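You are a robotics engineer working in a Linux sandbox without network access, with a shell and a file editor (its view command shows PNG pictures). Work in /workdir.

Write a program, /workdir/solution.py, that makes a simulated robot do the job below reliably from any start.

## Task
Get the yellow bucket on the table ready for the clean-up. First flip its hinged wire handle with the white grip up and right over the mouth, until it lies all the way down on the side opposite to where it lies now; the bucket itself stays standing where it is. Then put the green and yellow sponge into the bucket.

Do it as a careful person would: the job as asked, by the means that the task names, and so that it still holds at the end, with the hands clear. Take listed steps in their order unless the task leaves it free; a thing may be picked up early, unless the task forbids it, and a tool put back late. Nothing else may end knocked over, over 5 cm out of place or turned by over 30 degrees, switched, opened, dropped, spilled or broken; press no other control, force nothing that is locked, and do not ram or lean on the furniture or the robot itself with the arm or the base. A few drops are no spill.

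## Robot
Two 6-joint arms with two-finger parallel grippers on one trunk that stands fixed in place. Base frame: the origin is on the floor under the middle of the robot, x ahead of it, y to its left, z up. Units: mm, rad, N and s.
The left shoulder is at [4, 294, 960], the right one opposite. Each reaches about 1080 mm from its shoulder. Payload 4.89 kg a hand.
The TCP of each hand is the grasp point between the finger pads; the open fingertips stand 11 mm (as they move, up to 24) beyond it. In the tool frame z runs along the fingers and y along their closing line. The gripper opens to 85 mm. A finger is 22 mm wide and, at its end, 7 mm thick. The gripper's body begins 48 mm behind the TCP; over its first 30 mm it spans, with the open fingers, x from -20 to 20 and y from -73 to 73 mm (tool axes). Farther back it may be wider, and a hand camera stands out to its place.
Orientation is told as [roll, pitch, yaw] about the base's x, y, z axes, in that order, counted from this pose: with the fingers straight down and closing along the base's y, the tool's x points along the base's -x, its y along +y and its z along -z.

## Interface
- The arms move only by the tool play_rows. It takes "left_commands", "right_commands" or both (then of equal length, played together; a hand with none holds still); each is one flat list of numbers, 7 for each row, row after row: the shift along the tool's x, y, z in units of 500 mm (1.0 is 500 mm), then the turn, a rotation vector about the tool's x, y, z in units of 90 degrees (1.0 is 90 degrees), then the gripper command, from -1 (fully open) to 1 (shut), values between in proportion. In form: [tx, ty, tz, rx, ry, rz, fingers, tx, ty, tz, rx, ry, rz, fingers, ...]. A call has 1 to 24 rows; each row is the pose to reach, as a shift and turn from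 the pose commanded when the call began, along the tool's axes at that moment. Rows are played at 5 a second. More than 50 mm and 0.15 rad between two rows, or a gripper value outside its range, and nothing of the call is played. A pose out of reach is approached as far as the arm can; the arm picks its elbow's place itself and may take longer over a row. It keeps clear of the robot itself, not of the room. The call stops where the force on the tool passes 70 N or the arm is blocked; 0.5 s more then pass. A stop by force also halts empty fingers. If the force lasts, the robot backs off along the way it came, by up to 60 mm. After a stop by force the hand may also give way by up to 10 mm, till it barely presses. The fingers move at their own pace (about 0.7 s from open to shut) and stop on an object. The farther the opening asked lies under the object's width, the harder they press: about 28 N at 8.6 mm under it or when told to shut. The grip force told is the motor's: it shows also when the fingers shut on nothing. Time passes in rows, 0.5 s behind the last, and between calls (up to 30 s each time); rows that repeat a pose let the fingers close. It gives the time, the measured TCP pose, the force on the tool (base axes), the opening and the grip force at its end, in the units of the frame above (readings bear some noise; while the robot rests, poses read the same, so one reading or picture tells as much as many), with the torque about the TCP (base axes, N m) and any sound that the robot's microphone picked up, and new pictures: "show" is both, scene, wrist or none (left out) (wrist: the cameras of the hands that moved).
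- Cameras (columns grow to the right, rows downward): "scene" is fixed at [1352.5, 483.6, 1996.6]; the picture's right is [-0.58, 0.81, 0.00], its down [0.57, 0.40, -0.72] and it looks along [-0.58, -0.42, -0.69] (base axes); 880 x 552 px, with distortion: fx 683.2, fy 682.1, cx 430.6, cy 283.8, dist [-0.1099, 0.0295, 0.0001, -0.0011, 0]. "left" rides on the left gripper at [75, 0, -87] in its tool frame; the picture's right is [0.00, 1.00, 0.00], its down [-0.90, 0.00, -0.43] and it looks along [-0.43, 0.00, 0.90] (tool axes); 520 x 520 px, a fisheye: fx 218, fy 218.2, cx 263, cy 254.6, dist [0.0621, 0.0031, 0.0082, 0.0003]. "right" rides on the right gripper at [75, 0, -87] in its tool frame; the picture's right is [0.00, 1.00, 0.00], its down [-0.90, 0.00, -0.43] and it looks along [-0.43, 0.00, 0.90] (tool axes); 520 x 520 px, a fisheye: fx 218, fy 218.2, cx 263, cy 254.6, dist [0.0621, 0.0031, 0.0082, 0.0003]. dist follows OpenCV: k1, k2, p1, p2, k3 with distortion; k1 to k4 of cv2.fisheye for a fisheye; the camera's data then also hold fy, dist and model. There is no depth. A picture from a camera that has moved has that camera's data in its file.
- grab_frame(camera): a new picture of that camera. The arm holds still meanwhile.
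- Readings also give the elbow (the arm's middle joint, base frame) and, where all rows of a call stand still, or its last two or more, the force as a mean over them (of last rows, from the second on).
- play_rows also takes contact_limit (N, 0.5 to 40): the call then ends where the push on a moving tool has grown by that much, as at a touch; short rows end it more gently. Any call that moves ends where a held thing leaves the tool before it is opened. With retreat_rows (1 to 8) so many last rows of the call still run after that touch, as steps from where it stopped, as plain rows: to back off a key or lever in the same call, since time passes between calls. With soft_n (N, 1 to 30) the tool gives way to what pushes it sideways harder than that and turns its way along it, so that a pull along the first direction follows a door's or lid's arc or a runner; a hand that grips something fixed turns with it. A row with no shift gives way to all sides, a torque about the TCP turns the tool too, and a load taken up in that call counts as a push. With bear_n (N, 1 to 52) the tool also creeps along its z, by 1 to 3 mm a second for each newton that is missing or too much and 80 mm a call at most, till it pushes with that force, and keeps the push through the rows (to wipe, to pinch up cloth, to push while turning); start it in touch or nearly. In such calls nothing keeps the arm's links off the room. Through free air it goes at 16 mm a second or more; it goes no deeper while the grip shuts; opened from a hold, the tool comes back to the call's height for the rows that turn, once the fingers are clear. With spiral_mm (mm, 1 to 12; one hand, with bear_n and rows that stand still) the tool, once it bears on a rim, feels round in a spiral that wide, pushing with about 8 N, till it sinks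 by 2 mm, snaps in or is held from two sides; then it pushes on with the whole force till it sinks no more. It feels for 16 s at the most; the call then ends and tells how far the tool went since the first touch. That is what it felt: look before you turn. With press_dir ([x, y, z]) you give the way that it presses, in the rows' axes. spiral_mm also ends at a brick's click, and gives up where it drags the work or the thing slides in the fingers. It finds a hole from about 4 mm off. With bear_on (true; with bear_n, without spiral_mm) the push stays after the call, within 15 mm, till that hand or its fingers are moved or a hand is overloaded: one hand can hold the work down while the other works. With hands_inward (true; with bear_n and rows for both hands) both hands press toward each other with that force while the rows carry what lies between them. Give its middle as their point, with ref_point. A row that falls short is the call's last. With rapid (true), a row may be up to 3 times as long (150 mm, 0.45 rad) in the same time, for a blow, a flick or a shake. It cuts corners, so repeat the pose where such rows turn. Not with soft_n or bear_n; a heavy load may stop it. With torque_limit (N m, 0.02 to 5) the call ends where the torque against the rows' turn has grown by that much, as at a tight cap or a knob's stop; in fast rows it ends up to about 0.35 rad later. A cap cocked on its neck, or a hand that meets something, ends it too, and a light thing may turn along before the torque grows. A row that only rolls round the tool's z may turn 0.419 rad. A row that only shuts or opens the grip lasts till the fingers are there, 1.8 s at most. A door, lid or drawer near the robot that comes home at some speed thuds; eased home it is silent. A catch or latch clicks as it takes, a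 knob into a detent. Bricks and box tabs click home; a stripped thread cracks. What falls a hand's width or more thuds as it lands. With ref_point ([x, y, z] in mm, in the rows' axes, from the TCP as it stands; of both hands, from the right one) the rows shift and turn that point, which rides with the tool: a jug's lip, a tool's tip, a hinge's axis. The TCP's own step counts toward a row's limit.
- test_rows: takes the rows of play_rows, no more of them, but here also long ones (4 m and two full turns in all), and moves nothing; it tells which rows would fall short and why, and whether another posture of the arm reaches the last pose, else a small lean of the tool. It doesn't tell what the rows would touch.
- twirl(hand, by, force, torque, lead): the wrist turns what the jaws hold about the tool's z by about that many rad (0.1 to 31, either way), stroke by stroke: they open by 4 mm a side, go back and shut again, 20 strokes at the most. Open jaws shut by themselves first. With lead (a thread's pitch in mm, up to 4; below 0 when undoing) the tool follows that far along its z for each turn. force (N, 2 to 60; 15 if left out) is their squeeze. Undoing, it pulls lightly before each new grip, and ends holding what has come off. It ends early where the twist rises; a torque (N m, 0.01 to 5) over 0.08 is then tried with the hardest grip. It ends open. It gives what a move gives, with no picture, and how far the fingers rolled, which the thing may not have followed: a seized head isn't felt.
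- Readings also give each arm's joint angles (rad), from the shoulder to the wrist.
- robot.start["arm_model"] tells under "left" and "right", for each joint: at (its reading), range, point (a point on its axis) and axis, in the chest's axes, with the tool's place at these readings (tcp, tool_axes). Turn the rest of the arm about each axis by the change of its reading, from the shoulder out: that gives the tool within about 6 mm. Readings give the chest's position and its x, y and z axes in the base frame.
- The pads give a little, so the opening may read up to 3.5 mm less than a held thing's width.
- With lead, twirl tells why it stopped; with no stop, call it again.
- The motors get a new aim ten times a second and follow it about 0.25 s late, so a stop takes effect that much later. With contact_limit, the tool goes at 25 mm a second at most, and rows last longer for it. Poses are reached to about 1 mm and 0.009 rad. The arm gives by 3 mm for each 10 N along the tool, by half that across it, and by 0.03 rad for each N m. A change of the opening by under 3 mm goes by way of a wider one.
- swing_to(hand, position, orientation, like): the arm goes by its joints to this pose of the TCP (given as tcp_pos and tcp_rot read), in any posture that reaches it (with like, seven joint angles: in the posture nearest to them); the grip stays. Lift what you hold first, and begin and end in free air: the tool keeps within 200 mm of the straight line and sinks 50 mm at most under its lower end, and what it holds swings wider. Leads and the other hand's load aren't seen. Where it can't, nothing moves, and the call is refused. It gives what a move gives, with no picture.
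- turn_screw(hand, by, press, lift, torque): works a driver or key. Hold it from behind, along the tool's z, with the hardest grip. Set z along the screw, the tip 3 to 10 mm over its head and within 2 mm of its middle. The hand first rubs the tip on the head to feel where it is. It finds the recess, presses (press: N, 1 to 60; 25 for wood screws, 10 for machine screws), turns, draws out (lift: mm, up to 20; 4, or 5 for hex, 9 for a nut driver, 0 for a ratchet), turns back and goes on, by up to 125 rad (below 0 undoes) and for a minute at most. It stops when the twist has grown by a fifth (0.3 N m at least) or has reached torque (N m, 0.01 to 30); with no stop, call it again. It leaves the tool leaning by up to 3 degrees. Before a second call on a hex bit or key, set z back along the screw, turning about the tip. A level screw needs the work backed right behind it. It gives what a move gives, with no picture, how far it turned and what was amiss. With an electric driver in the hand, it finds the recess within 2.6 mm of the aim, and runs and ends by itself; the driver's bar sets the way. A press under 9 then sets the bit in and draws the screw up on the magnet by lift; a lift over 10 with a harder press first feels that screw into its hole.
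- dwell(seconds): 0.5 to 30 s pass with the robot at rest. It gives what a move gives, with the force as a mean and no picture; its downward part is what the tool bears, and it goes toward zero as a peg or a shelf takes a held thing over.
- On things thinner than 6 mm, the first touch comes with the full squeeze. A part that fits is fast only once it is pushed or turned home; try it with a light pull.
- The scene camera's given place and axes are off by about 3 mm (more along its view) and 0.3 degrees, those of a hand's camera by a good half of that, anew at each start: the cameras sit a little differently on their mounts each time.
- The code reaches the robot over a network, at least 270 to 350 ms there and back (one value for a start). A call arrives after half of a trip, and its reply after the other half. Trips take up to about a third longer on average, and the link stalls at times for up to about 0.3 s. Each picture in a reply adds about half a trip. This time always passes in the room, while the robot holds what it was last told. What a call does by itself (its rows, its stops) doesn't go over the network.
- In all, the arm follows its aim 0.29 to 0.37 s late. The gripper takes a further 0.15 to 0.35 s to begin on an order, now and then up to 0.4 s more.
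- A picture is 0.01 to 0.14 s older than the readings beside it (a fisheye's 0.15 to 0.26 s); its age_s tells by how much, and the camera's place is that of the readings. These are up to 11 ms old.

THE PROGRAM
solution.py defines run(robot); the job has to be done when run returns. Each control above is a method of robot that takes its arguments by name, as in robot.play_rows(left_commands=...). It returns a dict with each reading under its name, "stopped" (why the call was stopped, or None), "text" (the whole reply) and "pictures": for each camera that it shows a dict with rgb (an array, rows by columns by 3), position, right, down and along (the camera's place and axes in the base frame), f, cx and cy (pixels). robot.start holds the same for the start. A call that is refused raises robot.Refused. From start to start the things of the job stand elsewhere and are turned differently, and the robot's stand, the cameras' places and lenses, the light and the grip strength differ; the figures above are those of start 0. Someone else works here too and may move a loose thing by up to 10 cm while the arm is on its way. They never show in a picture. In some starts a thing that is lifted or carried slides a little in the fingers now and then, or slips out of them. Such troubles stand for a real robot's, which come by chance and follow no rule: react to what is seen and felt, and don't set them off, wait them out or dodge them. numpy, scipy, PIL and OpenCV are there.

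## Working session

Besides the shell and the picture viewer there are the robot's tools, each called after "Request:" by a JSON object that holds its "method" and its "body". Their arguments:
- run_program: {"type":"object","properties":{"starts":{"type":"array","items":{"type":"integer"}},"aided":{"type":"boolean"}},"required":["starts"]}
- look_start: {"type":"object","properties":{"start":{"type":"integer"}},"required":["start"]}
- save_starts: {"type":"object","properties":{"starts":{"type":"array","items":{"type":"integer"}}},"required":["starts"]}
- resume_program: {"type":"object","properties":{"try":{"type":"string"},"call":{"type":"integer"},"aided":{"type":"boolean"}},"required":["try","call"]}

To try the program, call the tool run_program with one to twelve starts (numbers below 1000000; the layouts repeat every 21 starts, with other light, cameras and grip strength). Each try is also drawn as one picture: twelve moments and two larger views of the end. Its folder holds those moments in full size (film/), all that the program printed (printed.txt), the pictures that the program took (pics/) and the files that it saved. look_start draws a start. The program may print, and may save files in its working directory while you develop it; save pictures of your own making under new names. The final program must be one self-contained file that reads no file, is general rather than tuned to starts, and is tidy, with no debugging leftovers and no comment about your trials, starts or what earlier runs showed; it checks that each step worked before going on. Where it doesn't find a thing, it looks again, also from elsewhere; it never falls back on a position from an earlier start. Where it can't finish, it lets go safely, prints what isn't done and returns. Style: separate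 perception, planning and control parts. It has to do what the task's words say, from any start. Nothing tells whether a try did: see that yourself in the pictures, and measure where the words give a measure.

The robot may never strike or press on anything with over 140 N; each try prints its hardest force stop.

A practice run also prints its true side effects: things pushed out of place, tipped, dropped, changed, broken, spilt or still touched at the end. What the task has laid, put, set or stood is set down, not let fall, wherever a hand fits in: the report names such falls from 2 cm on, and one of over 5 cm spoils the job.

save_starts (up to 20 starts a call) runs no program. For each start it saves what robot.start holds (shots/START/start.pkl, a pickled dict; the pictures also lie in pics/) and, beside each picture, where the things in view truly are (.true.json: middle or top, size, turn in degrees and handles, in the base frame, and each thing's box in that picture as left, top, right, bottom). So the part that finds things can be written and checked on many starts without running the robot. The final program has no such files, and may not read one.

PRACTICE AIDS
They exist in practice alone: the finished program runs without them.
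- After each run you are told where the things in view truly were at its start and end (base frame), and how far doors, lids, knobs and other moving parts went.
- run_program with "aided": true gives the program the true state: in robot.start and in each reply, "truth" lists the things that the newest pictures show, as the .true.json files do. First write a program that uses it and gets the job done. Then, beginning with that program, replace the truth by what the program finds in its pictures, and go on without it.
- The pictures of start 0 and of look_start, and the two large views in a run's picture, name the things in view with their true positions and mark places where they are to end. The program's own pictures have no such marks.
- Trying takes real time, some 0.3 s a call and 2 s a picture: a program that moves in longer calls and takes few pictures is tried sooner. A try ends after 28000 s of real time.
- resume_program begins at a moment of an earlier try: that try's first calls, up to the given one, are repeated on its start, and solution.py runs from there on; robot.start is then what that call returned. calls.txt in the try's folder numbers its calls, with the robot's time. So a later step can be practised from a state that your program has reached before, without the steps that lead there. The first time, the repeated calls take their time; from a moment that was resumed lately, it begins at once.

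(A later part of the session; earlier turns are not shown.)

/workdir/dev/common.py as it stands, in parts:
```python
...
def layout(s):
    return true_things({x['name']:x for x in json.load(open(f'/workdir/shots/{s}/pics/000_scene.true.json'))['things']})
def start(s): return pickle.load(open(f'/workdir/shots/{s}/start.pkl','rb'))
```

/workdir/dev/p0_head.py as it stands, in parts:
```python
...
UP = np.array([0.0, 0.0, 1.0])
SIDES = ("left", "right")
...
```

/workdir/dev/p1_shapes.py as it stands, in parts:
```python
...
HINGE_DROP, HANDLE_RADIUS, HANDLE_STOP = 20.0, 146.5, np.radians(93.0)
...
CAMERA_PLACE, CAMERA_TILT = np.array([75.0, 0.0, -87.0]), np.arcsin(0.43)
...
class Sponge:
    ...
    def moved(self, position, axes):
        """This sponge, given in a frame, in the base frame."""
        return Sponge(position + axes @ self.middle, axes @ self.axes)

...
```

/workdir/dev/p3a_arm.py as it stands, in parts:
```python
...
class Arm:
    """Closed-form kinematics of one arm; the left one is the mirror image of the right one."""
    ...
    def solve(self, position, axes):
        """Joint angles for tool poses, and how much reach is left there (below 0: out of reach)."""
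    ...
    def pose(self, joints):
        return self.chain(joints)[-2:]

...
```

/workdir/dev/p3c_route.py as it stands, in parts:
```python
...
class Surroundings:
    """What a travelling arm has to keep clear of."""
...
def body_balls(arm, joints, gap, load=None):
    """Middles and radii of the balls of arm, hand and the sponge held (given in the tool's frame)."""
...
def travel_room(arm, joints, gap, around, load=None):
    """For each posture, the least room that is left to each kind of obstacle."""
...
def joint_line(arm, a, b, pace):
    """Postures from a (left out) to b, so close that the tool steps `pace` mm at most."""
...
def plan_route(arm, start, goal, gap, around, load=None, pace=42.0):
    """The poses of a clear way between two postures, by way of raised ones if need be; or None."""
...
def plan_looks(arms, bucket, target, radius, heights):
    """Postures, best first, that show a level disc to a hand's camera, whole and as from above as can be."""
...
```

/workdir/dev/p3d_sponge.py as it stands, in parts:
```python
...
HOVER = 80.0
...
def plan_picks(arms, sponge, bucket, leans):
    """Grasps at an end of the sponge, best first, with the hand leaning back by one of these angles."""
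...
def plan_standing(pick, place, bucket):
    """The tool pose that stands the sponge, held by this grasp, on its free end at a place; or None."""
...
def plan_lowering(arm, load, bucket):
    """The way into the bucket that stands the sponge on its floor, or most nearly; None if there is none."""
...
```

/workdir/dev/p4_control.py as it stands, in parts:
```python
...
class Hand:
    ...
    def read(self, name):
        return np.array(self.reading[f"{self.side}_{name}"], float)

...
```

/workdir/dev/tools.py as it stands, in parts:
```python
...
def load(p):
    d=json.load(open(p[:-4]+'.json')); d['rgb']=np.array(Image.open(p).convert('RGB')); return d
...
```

```bash
cd /workdir; cat dev/p3c_route.py dev/p3d_sponge.py dev/p4_control.py
```

```text
@dataclass
class Surroundings:
    """What a travelling arm has to keep clear of."""
    bucket: Bucket
    handle: float
    other_arm: tuple


def body_balls(arm, joints, gap, load=None):
    """Middles and radii of the balls of arm, hand and the sponge held (given in the tool's frame)."""
    hand = hand_balls(gap)
    if load is not None:
        hand = np.vstack([hand, np.c_[load.corners(), np.full(8, 2.0)]])
    middles, radii = arm.balls(joints)
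    return (np.concatenate([middles, carry(*arm.pose(joints), hand[:, :3])], -2),
            np.concatenate([radii, hand[:, 3]]))


def travel_room(arm, joints, gap, around, load=None):
    """For each posture, the least room that is left to each kind of obstacle."""
    middles, radii = body_balls(arm, joints, gap, load)
    bucket, (others, other_radii) = around.bucket, around.other_arm
    to_bucket = np.minimum(bucket.distance(middles), bucket.handle_distance(middles, around.handle))
    to_clutter = middles[..., 2] - bucket.table_z - 100
    to_mast = np.hypot(middles[..., 0] + 30, middles[..., 1]) - 130
    to_other = (norm(middles[..., None, :] - others) - other_radii).min(-1) - 20
    rooms = [(d - radii).min(-1) for d in (to_bucket, to_clutter, to_mast, to_other)]
    return np.stack(rooms + [arm.freedom(joints) + 30], -1)


def joint_line(arm, a, b, pace):
    """Postures from a (left out) to b, so close that the tool steps `pace` mm at most."""
    shares = np.linspace(0, 1, 200)
    position, axes = arm.pose(a + np.outer(shares, b - a))
    turn = Rotation.from_matrix(np.swapaxes(axes[:-1], -1, -2) @ axes[1:]).magnitude()
    effort = np.maximum(norm(np.diff(position, axis=0)) / pace, turn / 0.12) + 1e-6
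    effort = np.r_[0, np.cumsum(np.maximum(effort, abs(b - a).max() / 200 / 0.2))]
    marks = np.linspace(0, effort[-1], int(np.ceil(effort[-1])) + 1)[1:]
    return a + np.outer(np.interp(marks, effort, shares), b - a)


def plan_route(arm, start, goal, gap, around, load=None, pace=42.0):
    """The poses of a clear way between two postures, by way of raised ones if need be; or None."""
    wanted = np.minimum(travel_room(arm, np.array([start, goal]), gap, around, load) - 2, 30)

    def raised(joints):
        for lift, fold in ((0, 0), (0.1, 0), (0.15, 0.25), (0.25, 0.1), (0.35, 0.5), (0.5, 0.3), (0.7, 0.7)):
            yield joints + [0, -lift, fold, fold - lift, 0, 0]

    def clear(line, least):
        in_range = ((line > arm.low - 0.03) & (line < arm.high + 0.03)).all()
        return in_range and (travel_room(arm, line, gap, around, load) >= least).all()

    exits = [q for q in raised(start) if clear(joint_line(arm, start, q, 15), wanted[0])]
    entries = [q for q in raised(goal) if clear(joint_line(arm, q, goal, 15), wanted[1])]
    ways = sorted(([start, a, b, goal] for a in exits for b in entries),
                  key=lambda way: norm(np.diff(way, axis=0)).sum())
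    for way in ways:
        if clear(joint_line(arm, way[1], way[2], 25), 30):
            lines = [joint_line(arm, a, b, pace) for a, b in zip(way, way[1:]) if norm(a - b) > 1e-6]
            return [(*arm.pose(q), gap) for line in lines for q in line]
    return None


def plan_looks(arms, bucket, target, radius, heights):
    """Postures, best first, that show a level disc to a hand's camera, whole and as from above as can be."""
    short, height, pitch = grid(np.arange(0, 321, 20.0), heights, np.radians(np.arange(-10, 61, 5)))
    near, far = np.arctan2(short - radius, height), np.arctan2(short + radius, height)
    in_view = (near > pitch - np.radians(30)) & (far < pitch + np.radians(31))
    looks = []
    for arm, swing in itertools.product(arms, np.radians([-10, 15, -35])):
        ahead = level(bearing(target - arm.base) + swing * arm.mirror[1])
        axes = frame(np.outer(np.sin(pitch), ahead) - np.outer(np.cos(pitch), UP), -ahead)
        position = target - np.outer(short, ahead) + np.outer(height, UP) - axes @ CAMERA_PLACE
        joints, cost = arm_cost(arm, position, axes, bucket)
        hand = hand_balls(MAX_GAP)
        room = (bucket.distance(carry(position, axes, hand[:, :3])) - hand[:, 3]).min(-1)
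        cost = np.where(in_view, cost + shortfall(room, 40, 80) + 2 * short / height + height / 300, np.inf)
        if np.isfinite(cost.min()):
            looks.append((cost.min() + abs(swing + np.radians(10)), arm, joints[cost.argmin()]))
    return [look[1:] for look in sorted(looks, key=lambda look: look[0])]


@dataclass
class Pick:
    """A grasp: the pose, the gap that squeezes the sponge, and the sponge in the tool's frame."""
    arm: Arm
    position: np.ndarray
    axes: np.ndarray
    gap: float
    load: Sponge
    cost: float


HOVER = 80.0


def table_work_cost(arm, position, axes, bucket):
    """How badly coming straight down to these tool poses strains the arm or crowds other things.

    A hand that leans is best laid back toward the robot, over the table's near edge.
    """
    path = position + np.array([0, 0.5, 1])[:, None, None] * HOVER * UP
    path_axes = np.broadcast_to(axes, (3, *axes.shape))
    cost = (arm_cost(arm, path, path_axes, bucket)[1] + 2 * hand_cost(path, path_axes, MAX_GAP, bucket, 2)).max(0)
    lean = axes[..., 2] * [1, 1, 0]
    return cost + norm(lean) - dot(lean, level(bearing(position)))


def plan_picks(arms, sponge, bucket, leans):
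    """Grasps at an end of the sponge, best first, with the hand leaning back by one of these angles."""
    upright = sponge.upright_axis
    flat = [k for k in range(3) if k != upright]
    picks = []
    for arm, lean, (across, along), sign in itertools.product(arms, leans, (flat, flat[::-1]), (-1, 1)):
        if across == 0:
            continue
        ahead = level(bearing(sign * sponge.axes[:, along]))
        gap = 0.58 * SPONGE_SIZE[across]
        axes = frame(np.sin(lean) * ahead - np.cos(lean) * UP, ahead)
        pad = sponge.middle + (SPONGE_SIZE[upright] / 2 - PAD_HALF) * UP
        if lean:
            pad = pad - (SPONGE_SIZE[along] / 2 - 20) * ahead
        position = pad - (fingertip(gap) - PAD_HALF) * axes[:, 2]
        cost = table_work_cost(arm, position[None], axes[None], bucket)[0] + gap / 20 + 2 * abs(lean - leans[0])
        if np.isfinite(cost):
            picks.append(Pick(arm, position, axes, gap, sponge.relative_to(position, axes), cost))
    return sorted(picks, key=lambda pick: pick.cost)


def plan_standing(pick, place, bucket):
    """The tool pose that stands the sponge, held by this grasp, on its free end at a place; or None."""
    free_end = np.sign(pick.load.middle @ pick.load.axes[:, 0])
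    turns = np.radians(np.arange(0, 360, 15))
    stood = frame(level(turns), -free_end * UP)
    axes = stood @ pick.load.axes.T
    position = np.r_[place[:2], bucket.table_z + SPONGE_SIZE[0] / 2] - axes @ pick.load.middle
    roll = pick.arm.solve(position, axes)[0] - pick.arm.solve(pick.position, pick.axes)[0]
    cost = table_work_cost(pick.arm, position, axes, bucket) + 0.1 * norm(roll)
    return (position[cost.argmin()], axes[cost.argmin()]) if np.isfinite(cost.min()) else None


@dataclass
class Lowering:
    """Tool poses from over the bucket's mouth down to where the sponge is let go, and its height there."""
    poses: list
    height: float
    cost: float

    RELEASE_GAP = 48.0


def plan_lowering(arm, load, bucket):
    """The way into the bucket that stands the sponge on its floor, or most nearly; None if there is none."""
    heights = [305, 270, 235, 200, 165, 130, 100, 75, 55, 40, 28, 18, 11, 5, 0]
    options = (np.radians(np.arange(-12, 61, 6)), np.arange(-96, 49, 12.0), np.arange(-24, 25, 12.0))
    pitch, forward, sideways = grid(*options)
    d = bucket.top - arm.base
    ahead = level(bearing(d) - arm.mirror[1] * np.arcsin(arm.offsets[2] / np.hypot(d[0], d[1])))
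    place = np.outer(forward, ahead) + np.outer(sideways, np.cross(UP, ahead))
    best = None
    for roll in np.radians([0, -60, 60, -120, 120, -160, 160]):
        axes = frame(np.outer(np.sin(pitch), ahead) - np.outer(np.cos(pitch), UP), -ahead)
        axes = axes @ Rotation.from_rotvec(roll * UP).as_matrix()
        corners = carry(place, axes, load.corners())
        lowest = corners[..., 2].min(-1)
        spread = np.hypot(corners[..., 0], corners[..., 1]).max(-1)
        tipping = abs((axes @ load.axes)[:, 2, 1:]) @ (SPONGE_SIZE[0] / SPONGE_SIZE[1:])
        positions = [bucket.top + place + np.outer(h - BUCKET_DEPTH - lowest, UP) for h in heights]
        joints, costs = zip(*[arm_cost(arm, p, axes, bucket) for p in positions])
        costs = [cost + hand_cost(p, axes, Lowering.RELEASE_GAP, bucket, 1.5)
                 + shortfall(FLOOR_RADIUS + h / 15 - spread, 8, 30) for cost, p, h in zip(costs, positions, heights)]
        totals, before = cheapest_tracks([c / 3 for c in costs], joints, [len(o) for o in options])
        for stage, height in enumerate(heights):
            total = totals[stage] + costs[stage] + height / 4 + 4 * tipping ** 2
            if np.isfinite(total.min()) and (best is None or total.min() < best.cost):
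                track = backtrack(before, stage, total.argmin())
                best = Lowering([(positions[s][c], axes[c]) for s, c in enumerate(track)], height, total.min())
    return best


# ----------------------------------------------------------------------------- control

def straight(start, goal, step):
    """Waypoints (position, axes, gap) on the line from one waypoint to another."""
    turn = Rotation.from_matrix(start[1].T @ goal[1]).as_rotvec()
    count = int(np.ceil(max(norm(goal[0] - start[0]) / step, norm(turn) / 0.12, 1)))
    return [(start[0] + s * (goal[0] - start[0]), start[1] @ Rotation.from_rotvec(s * turn).as_matrix(), goal[2])
            for s in np.arange(1, count + 1) / count]


class Hand:
    """Moves one hand through waypoints (position, axes, gap) and keeps its readings."""
    ROWS, LONGEST_STEP = 24, 48.0

    def __init__(self, robot, side):
        self.robot, self.side = robot, side
        self.arm = Arm(robot.start, side)
        self.reading = robot.start
        self.aim = (*self.pose, MAX_GAP)
        self.home = self.joints

    def read(self, name):
        return np.array(self.reading[f"{self.side}_{name}"], float)

    @property
    def pose(self):
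        turn = Rotation.from_euler("xyz", self.read("tcp_rot")).as_matrix()
        return self.read("tcp_pos"), turn @ np.diag([-1.0, 1.0, -1.0])

    @property
    def joints(self):
        return self.arm.solve(*self.pose)[0]

    @property
    def gap(self):
        return float(self.read("finger_gap"))

    def rows(self, waypoints):
        position, axes, _ = self.aim
        rows = [np.r_[(p - position) @ axes / 500, Rotation.from_matrix(axes.T @ r).as_rotvec() / (np.pi / 2),
                      np.clip(1 - 2 * gap / MAX_GAP, -1, 1)] for p, r, gap in waypoints]
        return {f"{self.side}_commands": np.concatenate(rows).tolist()}

    def follow(self, waypoints, **options):
        """Plays the waypoints. Gives None if the last was reached, else what went wrong."""
        steps = []
        for waypoint in waypoints:
            steps += straight(steps[-1] if steps else self.aim, waypoint, self.LONGEST_STEP)
        calls = -(-len(steps) // self.ROWS)
        for call in range(calls):
            part = steps[call * len(steps) // calls:(call + 1) * len(steps) // calls]
            self.reading = self.robot.play_rows(**self.rows(part), **options)
            position, axes = self.pose
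            astray = Rotation.from_matrix(axes.T @ part[-1][1]).magnitude()
            missed = norm(position - part[-1][0]) > 12 or astray > 0.06
            if self.reading["stopped"] or missed:
                self.aim = (position, axes, part[-1][2])
                return self.reading["stopped"] or "the arm fell short of its aim"
            self.aim = part[-1]
        return None

    def go(self, waypoints, **options):
        failure = self.follow(waypoints, **options)
        if failure:
            raise Trouble(f"{self.side} hand: {failure}")

    def set_gap(self, gap):
        self.go([(*self.aim[:2], gap)])

    def picture(self, camera=None):
        camera = camera or self.side
        self.shot = self.robot.grab_frame(camera=camera)
        return View(self.shot["pictures"][camera])
```

```bash
cd /workdir; cat dev/common.py dev/base.py dev/tools.py dev/mont.py dev/t_flip.py dev/t_sp.py; cat dev/exp6.py
```

```text
import pickle,time,sys,json,glob,os
exec(''.join(open('/workdir/dev/'+f).read() for f in('p0_head.py','p1_shapes.py','p2_percept.py','p3a_arm.py','p3b_flip.py','p3c_route.py','p3d_sponge.py') if os.path.exists('/workdir/dev/'+f)))
def true_things(d):
    b=Bucket(np.array(d['bucket handle']['pivot'])+[0,0,20.],np.radians(d['bucket']['yaw']+90))
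    if 'sponge' not in d: return b,None
    c=np.array(d['sponge']['corners']); e1,e2=(c[1]-c[0])*[1,1,0],(c[2]-c[1])*[1,1,0]
    return b,Sponge(np.array(d['sponge']['centre']),frame(UP,e1 if norm(e1)>norm(e2) else e2))
def layout(s):
    return true_things({x['name']:x for x in json.load(open(f'/workdir/shots/{s}/pics/000_scene.true.json'))['things']})
def start(s): return pickle.load(open(f'/workdir/shots/{s}/start.pkl','rb'))
import numpy as np, cv2, time, pickle
from scipy.spatial.transform import Rotation, Slerp

UP = np.array([0.0, 0.0, 1.0])
DOWN_POSE = np.diag([-1.0, 1.0, -1.0])

def unit(v):
    v = np.asarray(v, float)
    return v / np.linalg.norm(v, axis=-1, keepdims=True)

def dot(a, b):
    return np.sum(a * b, axis=-1)

def wrap(a):
    return (a + np.pi) % (2 * np.pi) - np.pi

def frame(z, x):
    z = unit(z); x = unit(x - dot(x, z)[..., None] * z)
    return np.stack([x, np.cross(z, x), z], -1)

class Camera:
    def __init__(self, pic):
        self.rgb = pic.get('rgb')
        self.pos = np.array(pic['position'], float)
        self.axes = np.array([pic['right'], pic['down'], pic['along']], float)
        self.f = np.array([pic['f'], pic.get('fy', pic['f'])])
        self.c = np.array([pic['cx'], pic['cy']])
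        self.k = np.array(pic.get('dist', np.zeros(5)), float)
        self.fish = pic.get('model') == 'fisheye'
    def project(self, P):
        p = (np.asarray(P, float) - self.pos) @ self.axes.T
        k = self.k
        if self.fish:
            r = np.hypot(p[..., 0], p[..., 1]) + 1e-9
            t = np.arctan2(r, p[..., 2]); t2 = t * t
            d = t * (1 + t2 * (k[0] + t2 * (k[1] + t2 * (k[2] + t2 * k[3]))))
            xy = p[..., :2] * (d / r)[..., None]
        else:
            x, y = p[..., 0] / p[..., 2], p[..., 1] / p[..., 2]
            r2 = x * x + y * y
            s = 1 + r2 * (k[0] + r2 * (k[1] + r2 * k[4]))
            xy = np.stack([x * s + 2 * k[2] * x * y + k[3] * (r2 + 2 * x * x), y * s + k[2] * (r2 + 2 * y * y) + 2 * k[3] * x * y], -1)
        return xy * self.f + self.c
    def rays(self, uv):
        uv = np.asarray(uv, float).reshape(-1, 1, 2)
        K = np.array([[self.f[0], 0, self.c[0]], [0, self.f[1], self.c[1]], [0, 0, 1]])
        xy = (cv2.fisheye.undistortPoints(uv, K, self.k[:4]) if self.fish else cv2.undistortPoints(uv, K, self.k)).reshape(-1, 2)
        return unit(np.c_[xy, np.ones(len(xy))] @ self.axes)

class Arm:
    def __init__(self, side):
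        self.s = 1.0 if side == 'right' else -1.0
        self.M = np.array([1, self.s, 1.0])
        self.B = np.array([60.0, -420.0, 960.0])
        self.lo = np.array([-2.967, -1.658, 0.035, -1.152, -2.967, -3.054])
        self.hi = np.array([2.967, 1.955, 2.862, 4.765, 2.967, 3.054])
    def ik(self, P, R, branch=1.0):
        z = R[..., 2] * self.M; x = R[..., 0] * self.M
        d = P * self.M - 242.0 * z - self.B
        rho = np.hypot(d[..., 0], d[..., 1])
        q1 = np.arctan2(d[..., 1], d[..., 0]) - np.arcsin(np.clip(134.0 / rho, -1, 1))
        u = np.stack([np.cos(q1), np.sin(q1), 0 * q1], -1); v = np.cross(UP, u)
        q6 = branch * np.arccos(np.clip(dot(z, v), -1, 1))
        n = -(z - v * np.cos(q6)[..., None]) / (np.sin(q6)[..., None] + 1e-9)
        e = np.cross(v, n)
        p = np.arctan2(dot(n, u), n[..., 2])
        a, b = dot(d, u) - 100 * np.cos(p), d[..., 2] + 100 * np.sin(p)
        c4 = (a * a + b * b - 425.0**2 - 392.0**2) / (2 * 425 * 392)
        q4 = np.arccos(np.clip(c4, -1, 1))
        q2 = np.arctan2(a, b) - np.arctan2(392 * np.sin(q4), 425 + 392 * np.cos(q4))
        q5 = wrap(q2 + q4 - p - 1.8) + 1.8
        q7 = np.arctan2(dot(x, np.cross(e, z)), -dot(x, e))
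        return np.stack([q1, q2, q4, q5, q6, q7], -1), 817 - np.hypot(a, b)

class Hand:
    def __init__(self, robot, side):
        self.robot, self.side = robot, side
        self.grip = -1.0
        self.take(robot.start, True)
    def take(self, r, sync):
        self.r = r
        self.mP = np.array(r[self.side + '_tcp_pos'], float)
        self.mR = Rotation.from_euler('xyz', r[self.side + '_tcp_rot']).as_matrix() @ DOWN_POSE
        if sync: self.P, self.R = self.mP.copy(), self.mR.copy()
    def play(self, poses, **kw):
        for i in range(0, len(poses), 24):
            part = poses[i:i + 24]; rows = []
            for P, R, g in part:
                rows += list(self.R.T @ (P - self.P) / 500) + list(Rotation.from_matrix(self.R.T @ R).as_rotvec() / (np.pi / 2)) + [g]
            r = self.robot.play_rows(**{self.side + '_commands': [float(x) for x in rows]}, **kw)
            self.P, self.R, self.grip = part[-1]
            self.take(r, r['stopped'] is not None)
            if r['stopped']: print('STOP', r['stopped']); break
        return r
    def line(self, P, R=None, g=None, step=40, turn=0.13, start=None):
        P0, R0 = start if start else (self.P, self.R)
        R = R0 if R is None else R; g = self.grip if g is None else g
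        rv = Rotation.from_matrix(R0.T @ R).as_rotvec()
        n = int(max(1, np.ceil(np.linalg.norm(P - P0) / step), np.ceil(np.linalg.norm(rv) / turn)))
        return [(P0 + (P - P0) * t, R0 @ Rotation.from_rotvec(rv * t).as_matrix(), g) for t in np.arange(1, n + 1) / n]
    def move(self, P, R=None, g=None, step=40, turn=0.13, **kw):
        return self.play(self.line(np.array(P, float), R, g, step, turn), **kw)
    def report(self, tag=''):
        r = self.r; s = self.side
        print(tag, 't', r['clock'], 'P', self.mP.round(1), 'dP', (self.mP - self.P).round(1), 'dR', Rotation.from_matrix(self.R.T @ self.mR).as_rotvec().round(3), 'F', r[s + '_force'], 'gap', r[s + '_finger_gap'], 'q', r[s + '_joint angles'])

def truth(r):
    t = r.get('truth')
    if isinstance(t, dict): t = t.get('things', t)
    return {x['name']: x for x in t} if t else {}

def fk(A, q):
    q1, q2, q4, q5, q6, q7 = q
    u = np.array([np.cos(q1), np.sin(q1), 0]); v = np.cross(UP, u); p = q2 + q4 - q5
    e = np.cos(p) * u - np.sin(p) * UP; n = np.sin(p) * u + np.cos(p) * UP
    z = -n * np.sin(q6) + v * np.cos(q6)
    x = -e * np.cos(q7) + np.cross(e, z) * np.sin(q7)
    W = A.B + 425 * (np.sin(q2) * u + np.cos(q2) * UP) + 392 * (np.sin(q2 + q4) * u + np.cos(q2 + q4) * UP) + 134 * v + 100 * e
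    return (W + 242 * z) * A.M, frame(z * A.M, x * A.M)

def rows_of(h, poses):
    rows = []
    for P, R, g in poses:
        rows += list(h.R.T @ (P - h.P) / 500) + list(Rotation.from_matrix(h.R.T @ R).as_rotvec() / (np.pi / 2)) + [g]
    return [float(x) for x in rows]
from base import *
import json, glob
from PIL import Image
def load(p):
    d=json.load(open(p[:-4]+'.json')); d['rgb']=np.array(Image.open(p).convert('RGB')); return d
def rect(cam,o,ex,ey,rx,ry,s=2.0,grid=20):
    xs=np.arange(rx[0],rx[1],1/s); ys=np.arange(ry[1],ry[0],-1/s)
    P=o+xs[None,:,None]*ex+ys[:,None,None]*ey
    uv=cam.project(P).astype(np.float32)
    im=cv2.remap(cam.rgb,uv[...,0],uv[...,1],cv2.INTER_CUBIC)
    for x in range(int(np.ceil(rx[0]/grid))*grid,int(rx[1]),grid):
        for y in range(int(np.ceil(ry[0]/grid))*grid,int(ry[1]),grid):
            cv2.circle(im,(int((x-rx[0])*s),int((ry[1]-y)*s)),2 if x and y else 3,(255,0,0),-1)
    return im
def save(p,im): Image.fromarray(im).save(p)
import sys
from PIL import Image
out,cols,w=sys.argv[1],int(sys.argv[2]),int(sys.argv[3]); fs=sys.argv[4:]
ims=[Image.open(f).convert('RGB') for f in fs]
ims=[i.resize((w,int(i.height*w/i.width)),Image.LANCZOS) for i in ims]
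h=max(i.height for i in ims)
W=Image.new('RGB',(w*cols,h*((len(ims)+cols-1)//cols)))
for k,i in enumerate(ims): W.paste(i,(w*(k%cols),h*(k//cols)))
W.save(out)
import pickle,time,sys
exec(''.join(open('/workdir/dev/'+f).read() for f in('p0_head.py','p1_shapes.py','p3a_arm.py','p3b_flip.py')))
import json
st=pickle.load(open('/workdir/shots/6/start.pkl','rb'))
arms=[Arm(st,s) for s in SIDES]
_t=trace_flip
def trace_flip(*a):
    f=_t(*a); f.st=np.degrees(a[4]).round().astype(int); f.fork=a[1]; return f
for s in map(int,sys.argv[1:]) if sys.argv[1:] else range(21):
    d={x['name']:x for x in json.load(open(f'/workdir/shots/{s}/pics/000_scene.true.json'))['things']}
    b=Bucket(np.array(d['bucket handle']['pivot'])+[0,0,20.],np.radians(d['bucket']['yaw']+90))
    t=time.time(); F=plan_flips(arms,b,HANDLE_STOP,-HANDLE_STOP); t=time.time()-t
    if not F: print(s,'none'); continue
    f=F[0]; W=f.enter+f.arc+f.leave
    P=np.array([w[0] for w in W]); R=np.array([w[1] for w in W]); q,re=f.arm.solve(P,R)
    cl=[(b.distance(carry(p,r,hand_balls(g)[:,:3]))-hand_balls(g)[:,3]).min() for p,r,g in W]
    print(s,'%.1fs'%t,[round(x.cost) for x in F[:3]],f.arm.side[0],f.fork.end,f.fork.face,'reach %.0f free %.0f clear %.1f dq %.2f'%(re.min(),f.arm.freedom(q).min(),min(cl),abs(np.diff(q,axis=0)).max()),*f.st[[0,len(f.st)//2,-1]])
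exec(open('/workdir/dev/common.py').read())
st=start(6); arms=[Arm(st,s) for s in SIDES]
for s in map(int,sys.argv[1:]) if sys.argv[1:] else range(21):
    b,sp=layout(s); t=time.time()
    P=plan_picks(arms,sp,b,np.radians([45,35,25]))
    for p in P:
        w=plan_standing(p,sp.middle,b)
        if w: break
    s2=p.load.moved(*w); P2=plan_picks(arms,s2,b,[0])
    out=[]
    for A in arms:
        pp=[x for x in P2 if x.arm is A]
        l=plan_lowering(A,pp[0].load,b) if pp else None
        if l:
            Pz,R=l.poses[-1]; q=A.solve(Pz,R)[0]; m,r=A.balls(q)
            out.append('%s h %2d z %.0f pitch %2.0f roll %4.0f link %2.0f c %.1f+%.1f'%(A.side[0],l.height,Pz[2],np.degrees(np.arccos(-R[2,2])),np.degrees(q[5]),(b.distance(m)-r).min(),pp[0].cost,l.cost))
    print(s,'%.0fs'%(time.time()-t),len(P),p.arm.side[0],'lean %.0f c %.1f'%(np.degrees(np.arccos(-p.axes[2,2])),p.cost),'|',' | '.join(out))
def truth(r):
    return {x['name']: x for x in r['truth']}
class View:
    def __init__(self, p): pass
def true_things(d):
    b=Bucket(np.array(d['bucket handle']['pivot'])+[0,0,20.],np.radians(d['bucket']['yaw']+90))
    c=np.array(d['sponge']['corners']); e1,e2=(c[1]-c[0])*[1,1,0],(c[2]-c[1])*[1,1,0]
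    return b,Sponge(np.array(d['sponge']['centre']),frame(UP,e1 if norm(e1)>norm(e2) else e2))

def run(robot):
    b, sp = true_things(truth(robot.start))
    H = {s: Hand(robot, s) for s in SIDES}
    def travel(h, q, gap=MAX_GAP, load=None):
        o = H['left' if h.side == 'right' else 'right']
        ar = Surroundings(b, HANDLE_STOP, body_balls(o.arm, o.joints, MAX_GAP))
        w = plan_route(h.arm, h.joints, q, gap, ar, load)
        h.go(w)
    pick, low = plan_transfers([h.arm for h in H.values()], sp, b, {})[0]
    h = H[pick.arm.side]; o = H['left' if h.side == 'right' else 'right']
    q = o.joints; q[0] = -0.35; travel(o, q)
    travel(h, h.arm.solve(*pick.above(90, 85)[:2])[0]); h.picture(); print(truth(h.shot).get('sponge'))
    h.go(straight(h.aim, pick.above(0, 85), 20)); h.picture()
    h.set_gap(pick.gap); print(h.gap, h.read('finger_force')); h.picture()
    h.go([pick.above(90, pick.gap)]); h.picture(); print(h.gap, h.read('finger_force'), truth(h.shot).get('sponge'), h.pose[0])
    travel(h, h.arm.solve(*low.poses[0])[0], pick.gap, pick.load)
    poses = [(p, r, pick.gap) for p, r in low.poses]
    poses = [(p * [1, 1, 0] + UP * max(p[2], low.poses[-1][0][2] + EXTRA), r, g) for p, r, g in poses]
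    h.go(poses); h.picture(); print('plan fall', low.fall, h.gap, h.read('finger_force'), h.pose[0], truth(h.shot).get('sponge'))
    h.set_gap(85); h.picture(); print(h.reading['text'][:60], truth(h.shot).get('sponge'))
    h.go([(p, r, 85) for p, r, g in poses[::-1]]); h.picture()
```

```bash
cd /workdir; python3 dev/mont.py /tmp/m1.png 3 600 $(for s in 0 1 2 3 4 5 6 7 8 9 10 11; do echo shots/$s/pics/000_scene.png; done); python3 dev/mont.py /tmp/m2.png 3 600 $(for s in 12 13 14 15 16 17 18 19 20; do echo shots/$s/pics/000_scene.png; done); cat shots/0/pics/000_scene.true.json | python3 -c "import json,sys; d=json.load(sys.stdin); [print(t) for t in d['things']]; print([k for k in d])"; cat shots/0/pics/000_scene.json; ls runs/004_start6/pics runs/012_start6/pics
```

```text
{'name': 'bucket handle', 'centre': [930.0, -232.0, 1018.0], 'handles': [[939.0, -241.0, 1017.0]], 'moves': 'turns', 'axis': [0.72, 0.69, 0.0], 'pivot': [838.0, -136.0, 1025.0], 'now': 93.0, 'shut_open': [93.0, -93.0], 'box': [235, 364, 325, 444]}
{'name': 'sponge', 'centre': [500.0, 244.0, 796.0], 'corners': [[551.0, 260.0, 797.0], [465.0, 285.0, 783.0], [448.0, 228.0, 797.0], [534.0, 203.0, 809.0]], 'top_z': 812.0, 'box': [549, 396, 602, 445]}
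{'name': 'bucket', 'centre': [838.0, -136.0, 912.0], 'size': [280.0, 276.0, 265.0], 'yaw': 44.0, 'tilt': 0, 'foot_top_z': [780.0, 1045.0], 'box': [241, 312, 402, 492]}
['time_s', 'things']
{"position": [1352.5, 483.6, 1996.6], "right": [-0.5819, 0.8133, 0.0], "down": [0.5653, 0.4045, -0.719], "along": [-0.5847, -0.4184, -0.695], "f": 683.2, "cx": 430.6, "cy": 283.8, "fy": 682.1, "dist": [-0.1099, 0.0295, 0.0001, -0.0011, 0], "model": "radial", "age_s": 0.102}runs/004_start6/pics:
000_left.json
000_left.png
000_right.json
000_right.png
000_scene.json
000_scene.png
002_right.json
002_right.png
005_right.json
005_right.png
007_right.json
007_right.png
009_right.json
009_right.png
012_right.json
012_right.png
014_right.json
014_right.png
015_scene.json
015_scene.png

runs/012_start6/pics:
000_left.json
000_left.png
000_right.json
000_right.png
000_scene.json
000_scene.png
005_right.json
005_right.png
007_right.json
007_right.png
009_right.json
009_right.png
012_right.json
012_right.png
018_right.json
018_right.png
020_right.json
020_right.png
023_right.json
023_right.png
```

View /tmp/m1.png

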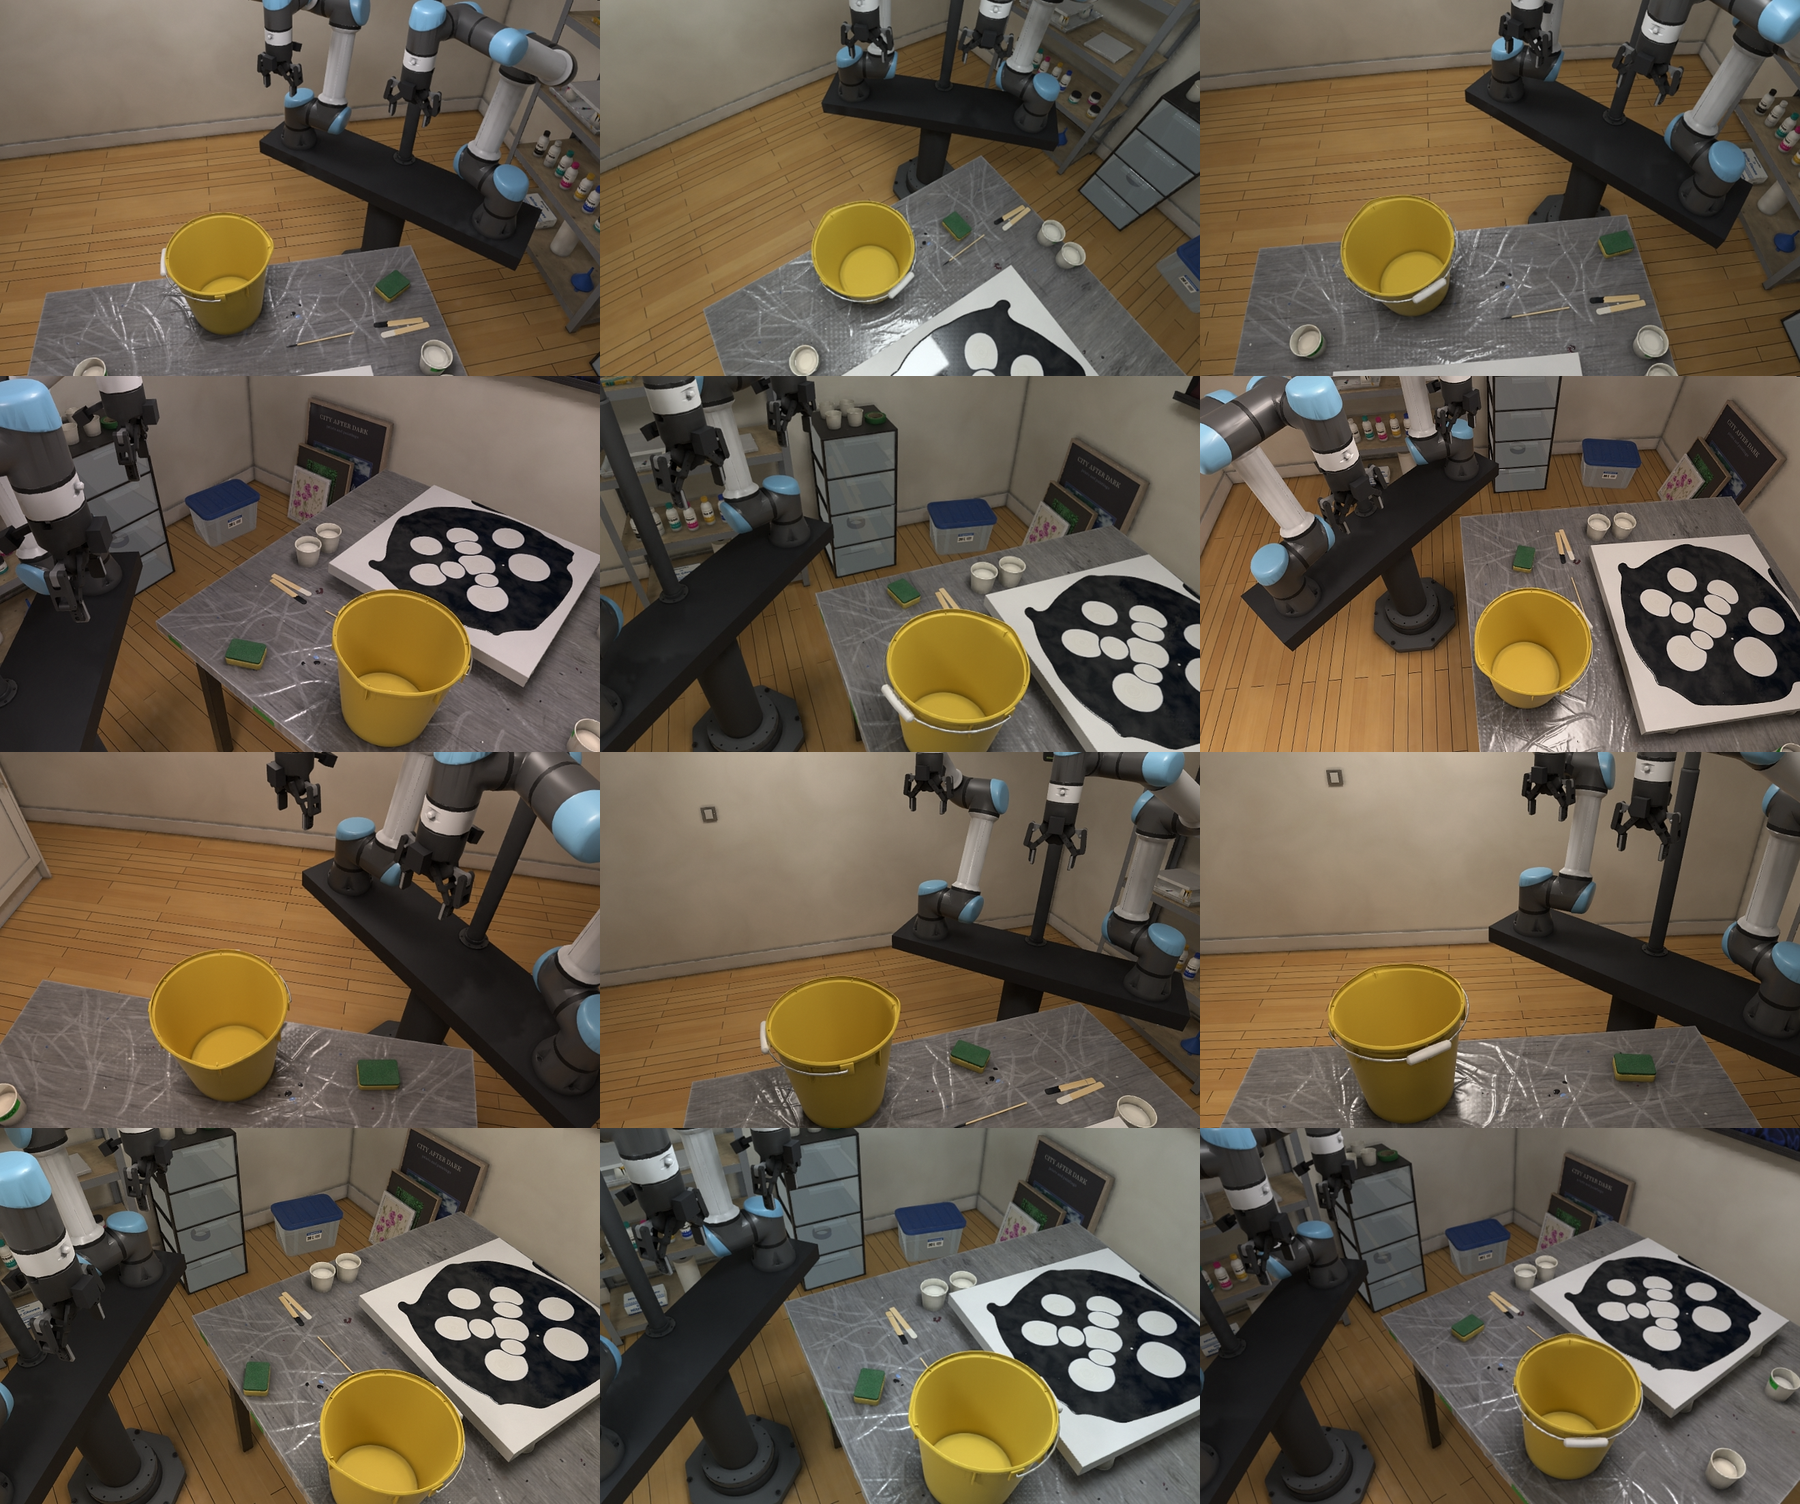

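View /tmp/m2.png

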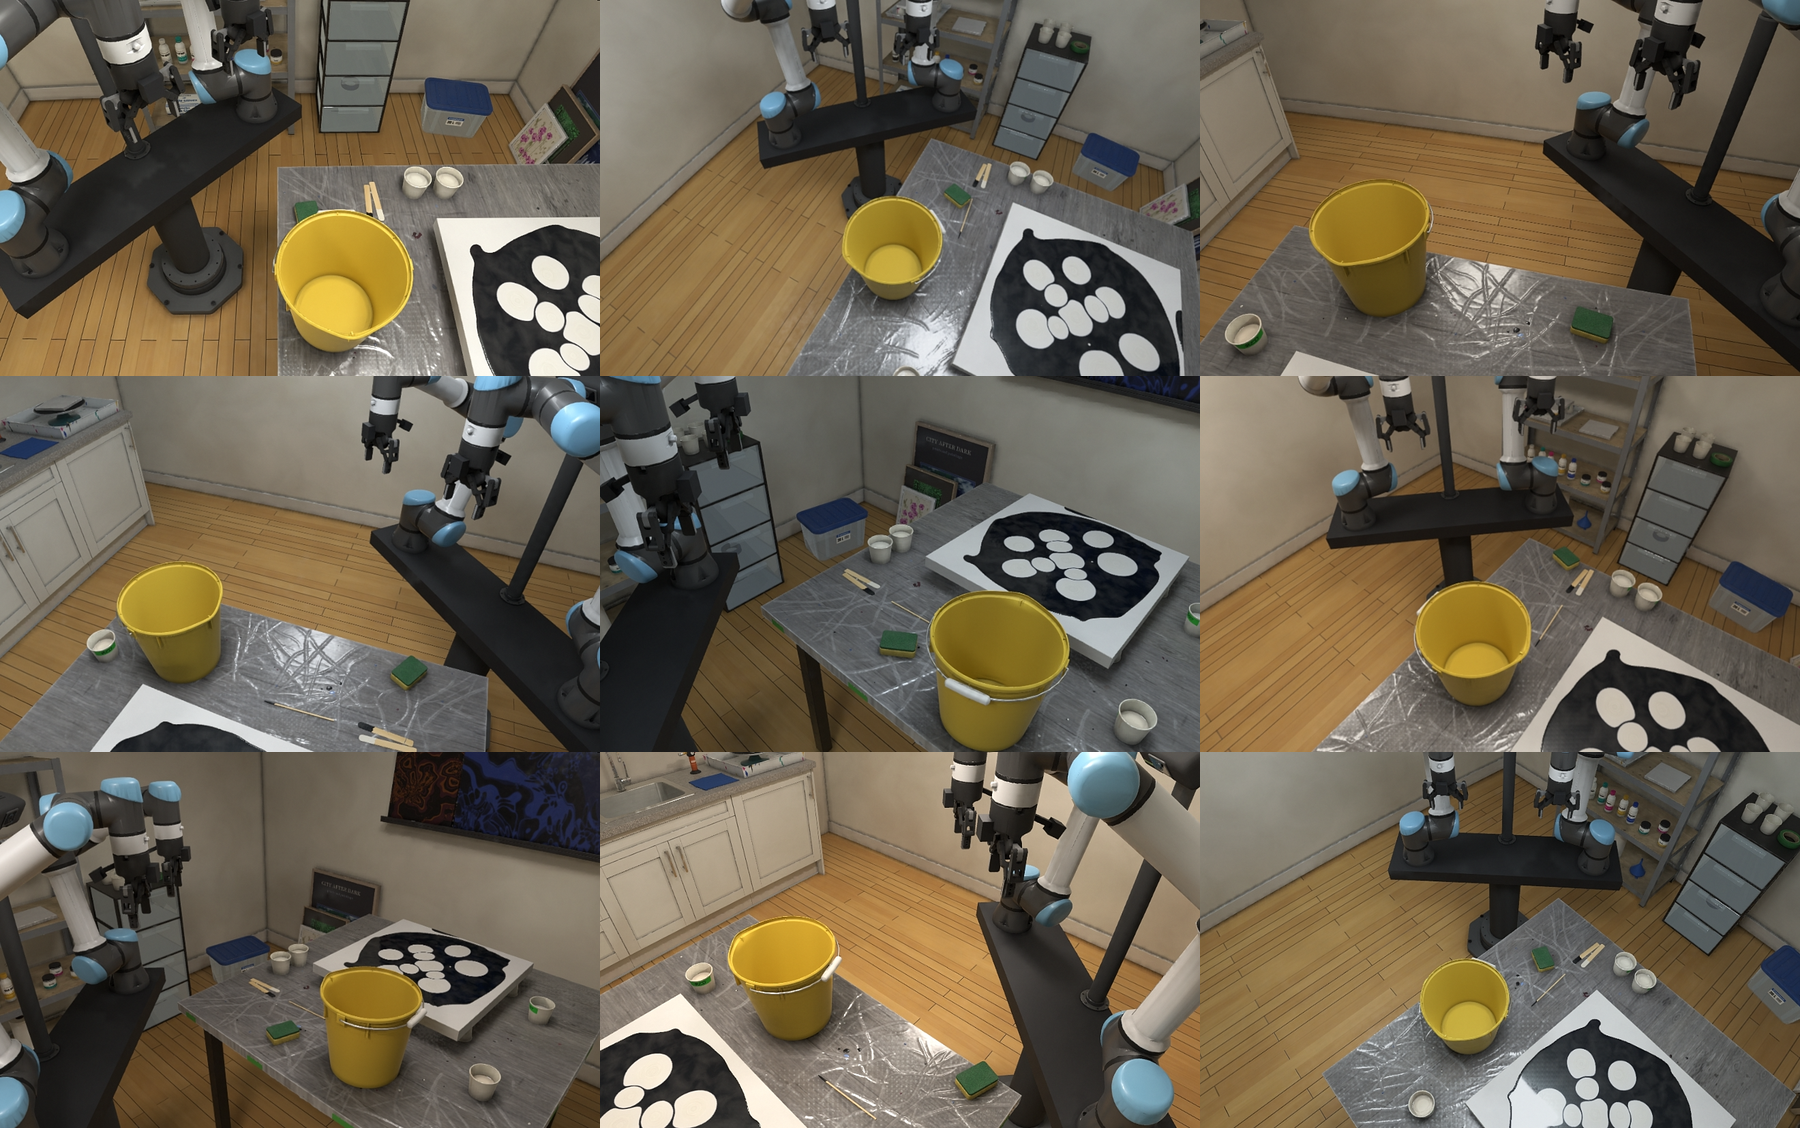

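```bash
cd /workdir; cat > dev/t_route.py <<'E'
exec(open('/workdir/dev/common.py').read())
np.set_printoptions(precision=2,suppress=True,linewidth=170)
s=int(sys.argv[1]); st=start(s); arms={k:Arm(st,k) for k in SIDES}
b,sp=layout(s)
L=plan_looks(list(arms.values()),b,b.top,185,np.arange(200,421,20.0))
for A,q in L:
    p,R=A.pose(q); c=p+R@CAMERA_PLACE
    print(A.side,q,'cam',c-b.top,'pitch',np.degrees(np.arccos(-R[2,2])))
P=plan_picks(list(arms.values()),sp,b,np.radians([45,35,25]))
for p in P:
    w=plan_standing(p,sp.middle,b)
    if w: break
s2=p.load.moved(*w); p2=[x for x in plan_picks(list(arms.values()),s2,b,[0]) if x.arm.side=='right'][0]
A=p2.arm; l=plan_lowering(A,p2.load,b)
q0=A.solve(p2.position+HOVER*UP,p2.axes)[0]; q1=A.solve(*l.poses[0])[0]
o=arms['left']; qo=o.solve(np.array(st['left_tcp_pos']),np.diag([-1.,1,-1]))[0]; qo[0]=-0.35
ar=Surroundings(b,-HANDLE_STOP,body_balls(o,qo,85))
print(q0,q1); print(travel_room(A,np.array([q0,q1]),p2.gap,ar,p2.load))
r=plan_route(A,q0,q1,p2.gap,ar,p2.load); print(r and len(r))
for lift, fold in ((0, 0), (0.1, 0), (0.15, 0.25), (0.25, 0.1), (0.35, 0.5), (0.5, 0.3), (0.7, 0.7)):
    for q in (q0,q1):
        qq=q+[0, -lift, fold, fold - lift, 0, 0]; print(lift,fold,A.pose(qq)[0], travel_room(A,joint_line(A,q,qq,15),p2.gap,ar,p2.load).min(0))
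E
python3 dev/t_route.py 15
```

```text
right [0.06 0.61 0.66 1.96 1.6  0.04] cam [-239.99   -2.39  280.  ] pitch 39.999999999999986
right [-0.11  0.6   0.7   1.92  1.23 -0.44] cam [-216.49 -103.59  260.  ] pitch 39.999999999999986
right [0.28 0.65 0.68 2.06 2.09 0.5 ] cam [-254.93  115.8   260.  ] pitch 50.00000000000003
left [0.52 0.82 0.62 2.48 1.65 0.05] cam [-291.5   132.02  200.  ] pitch 59.999999999999986
left [ 0.29  0.85  0.56  2.37  1.08 -0.31] cam [-208.39  242.84  200.  ] pitch 59.99999999999999
[ 0.73  0.43  1.54  1.97  1.57 -0.84] [ 0.03  0.77  0.72  2.23  1.56 -2.8 ]
[[222.52 -22.   174.53 268.57 132.77]
 [113.27 208.   363.89 610.64  72.02]]
21
0 0 [448.   104.   953.71] [222.52 -22.   174.53 268.57 132.77]
0 0 [ 977.63 -254.27 1182.79] [113.27 208.   363.89 610.64  72.02]
0.1 0 [ 428.39   86.57 1006.26] [224.41  -8.62 173.31 259.87 132.77]
0.1 0 [ 940.68 -255.45 1249.62] [117.11 219.39 343.1  593.2   72.02]
0.15 0.25 [390.73  53.1  940.37] [221.17 -35.35 151.61 277.94 132.77]
0.15 0.25 [ 929.75 -255.8  1184.34] [ 80.2  209.15 332.51 600.04  72.02]
0.25 0.1 [ 386.2    49.07 1041.09] [223.92 -11.4  147.4  267.96 132.77]
0.25 0.1 [ 883.97 -257.26 1304.43] [117.6  219.86 311.34 577.73  72.02]
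0.35 0.5 [321.04  -8.85 938.39] [221.04 -37.32  94.47 277.57 132.77]
0.35 0.5 [ 855.16 -258.18 1206.83] [ 67.08 213.22 290.8  582.3   72.02]
0.5 0.3 [ 310.3   -18.39 1065.84] [223.92 -11.97  87.45 269.81 132.77]
0.5 0.3 [ 781.25 -260.53 1364.04] [117.6  220.14 262.87 568.9   72.02]
0.7 0.7 [230.82 -89.04 976.43] [223.32 -16.06  56.73 274.15 132.77]
0.7 0.7 [ 711.45 -262.76 1301.24] [107.25 218.15 235.01 567.3   72.02]
```

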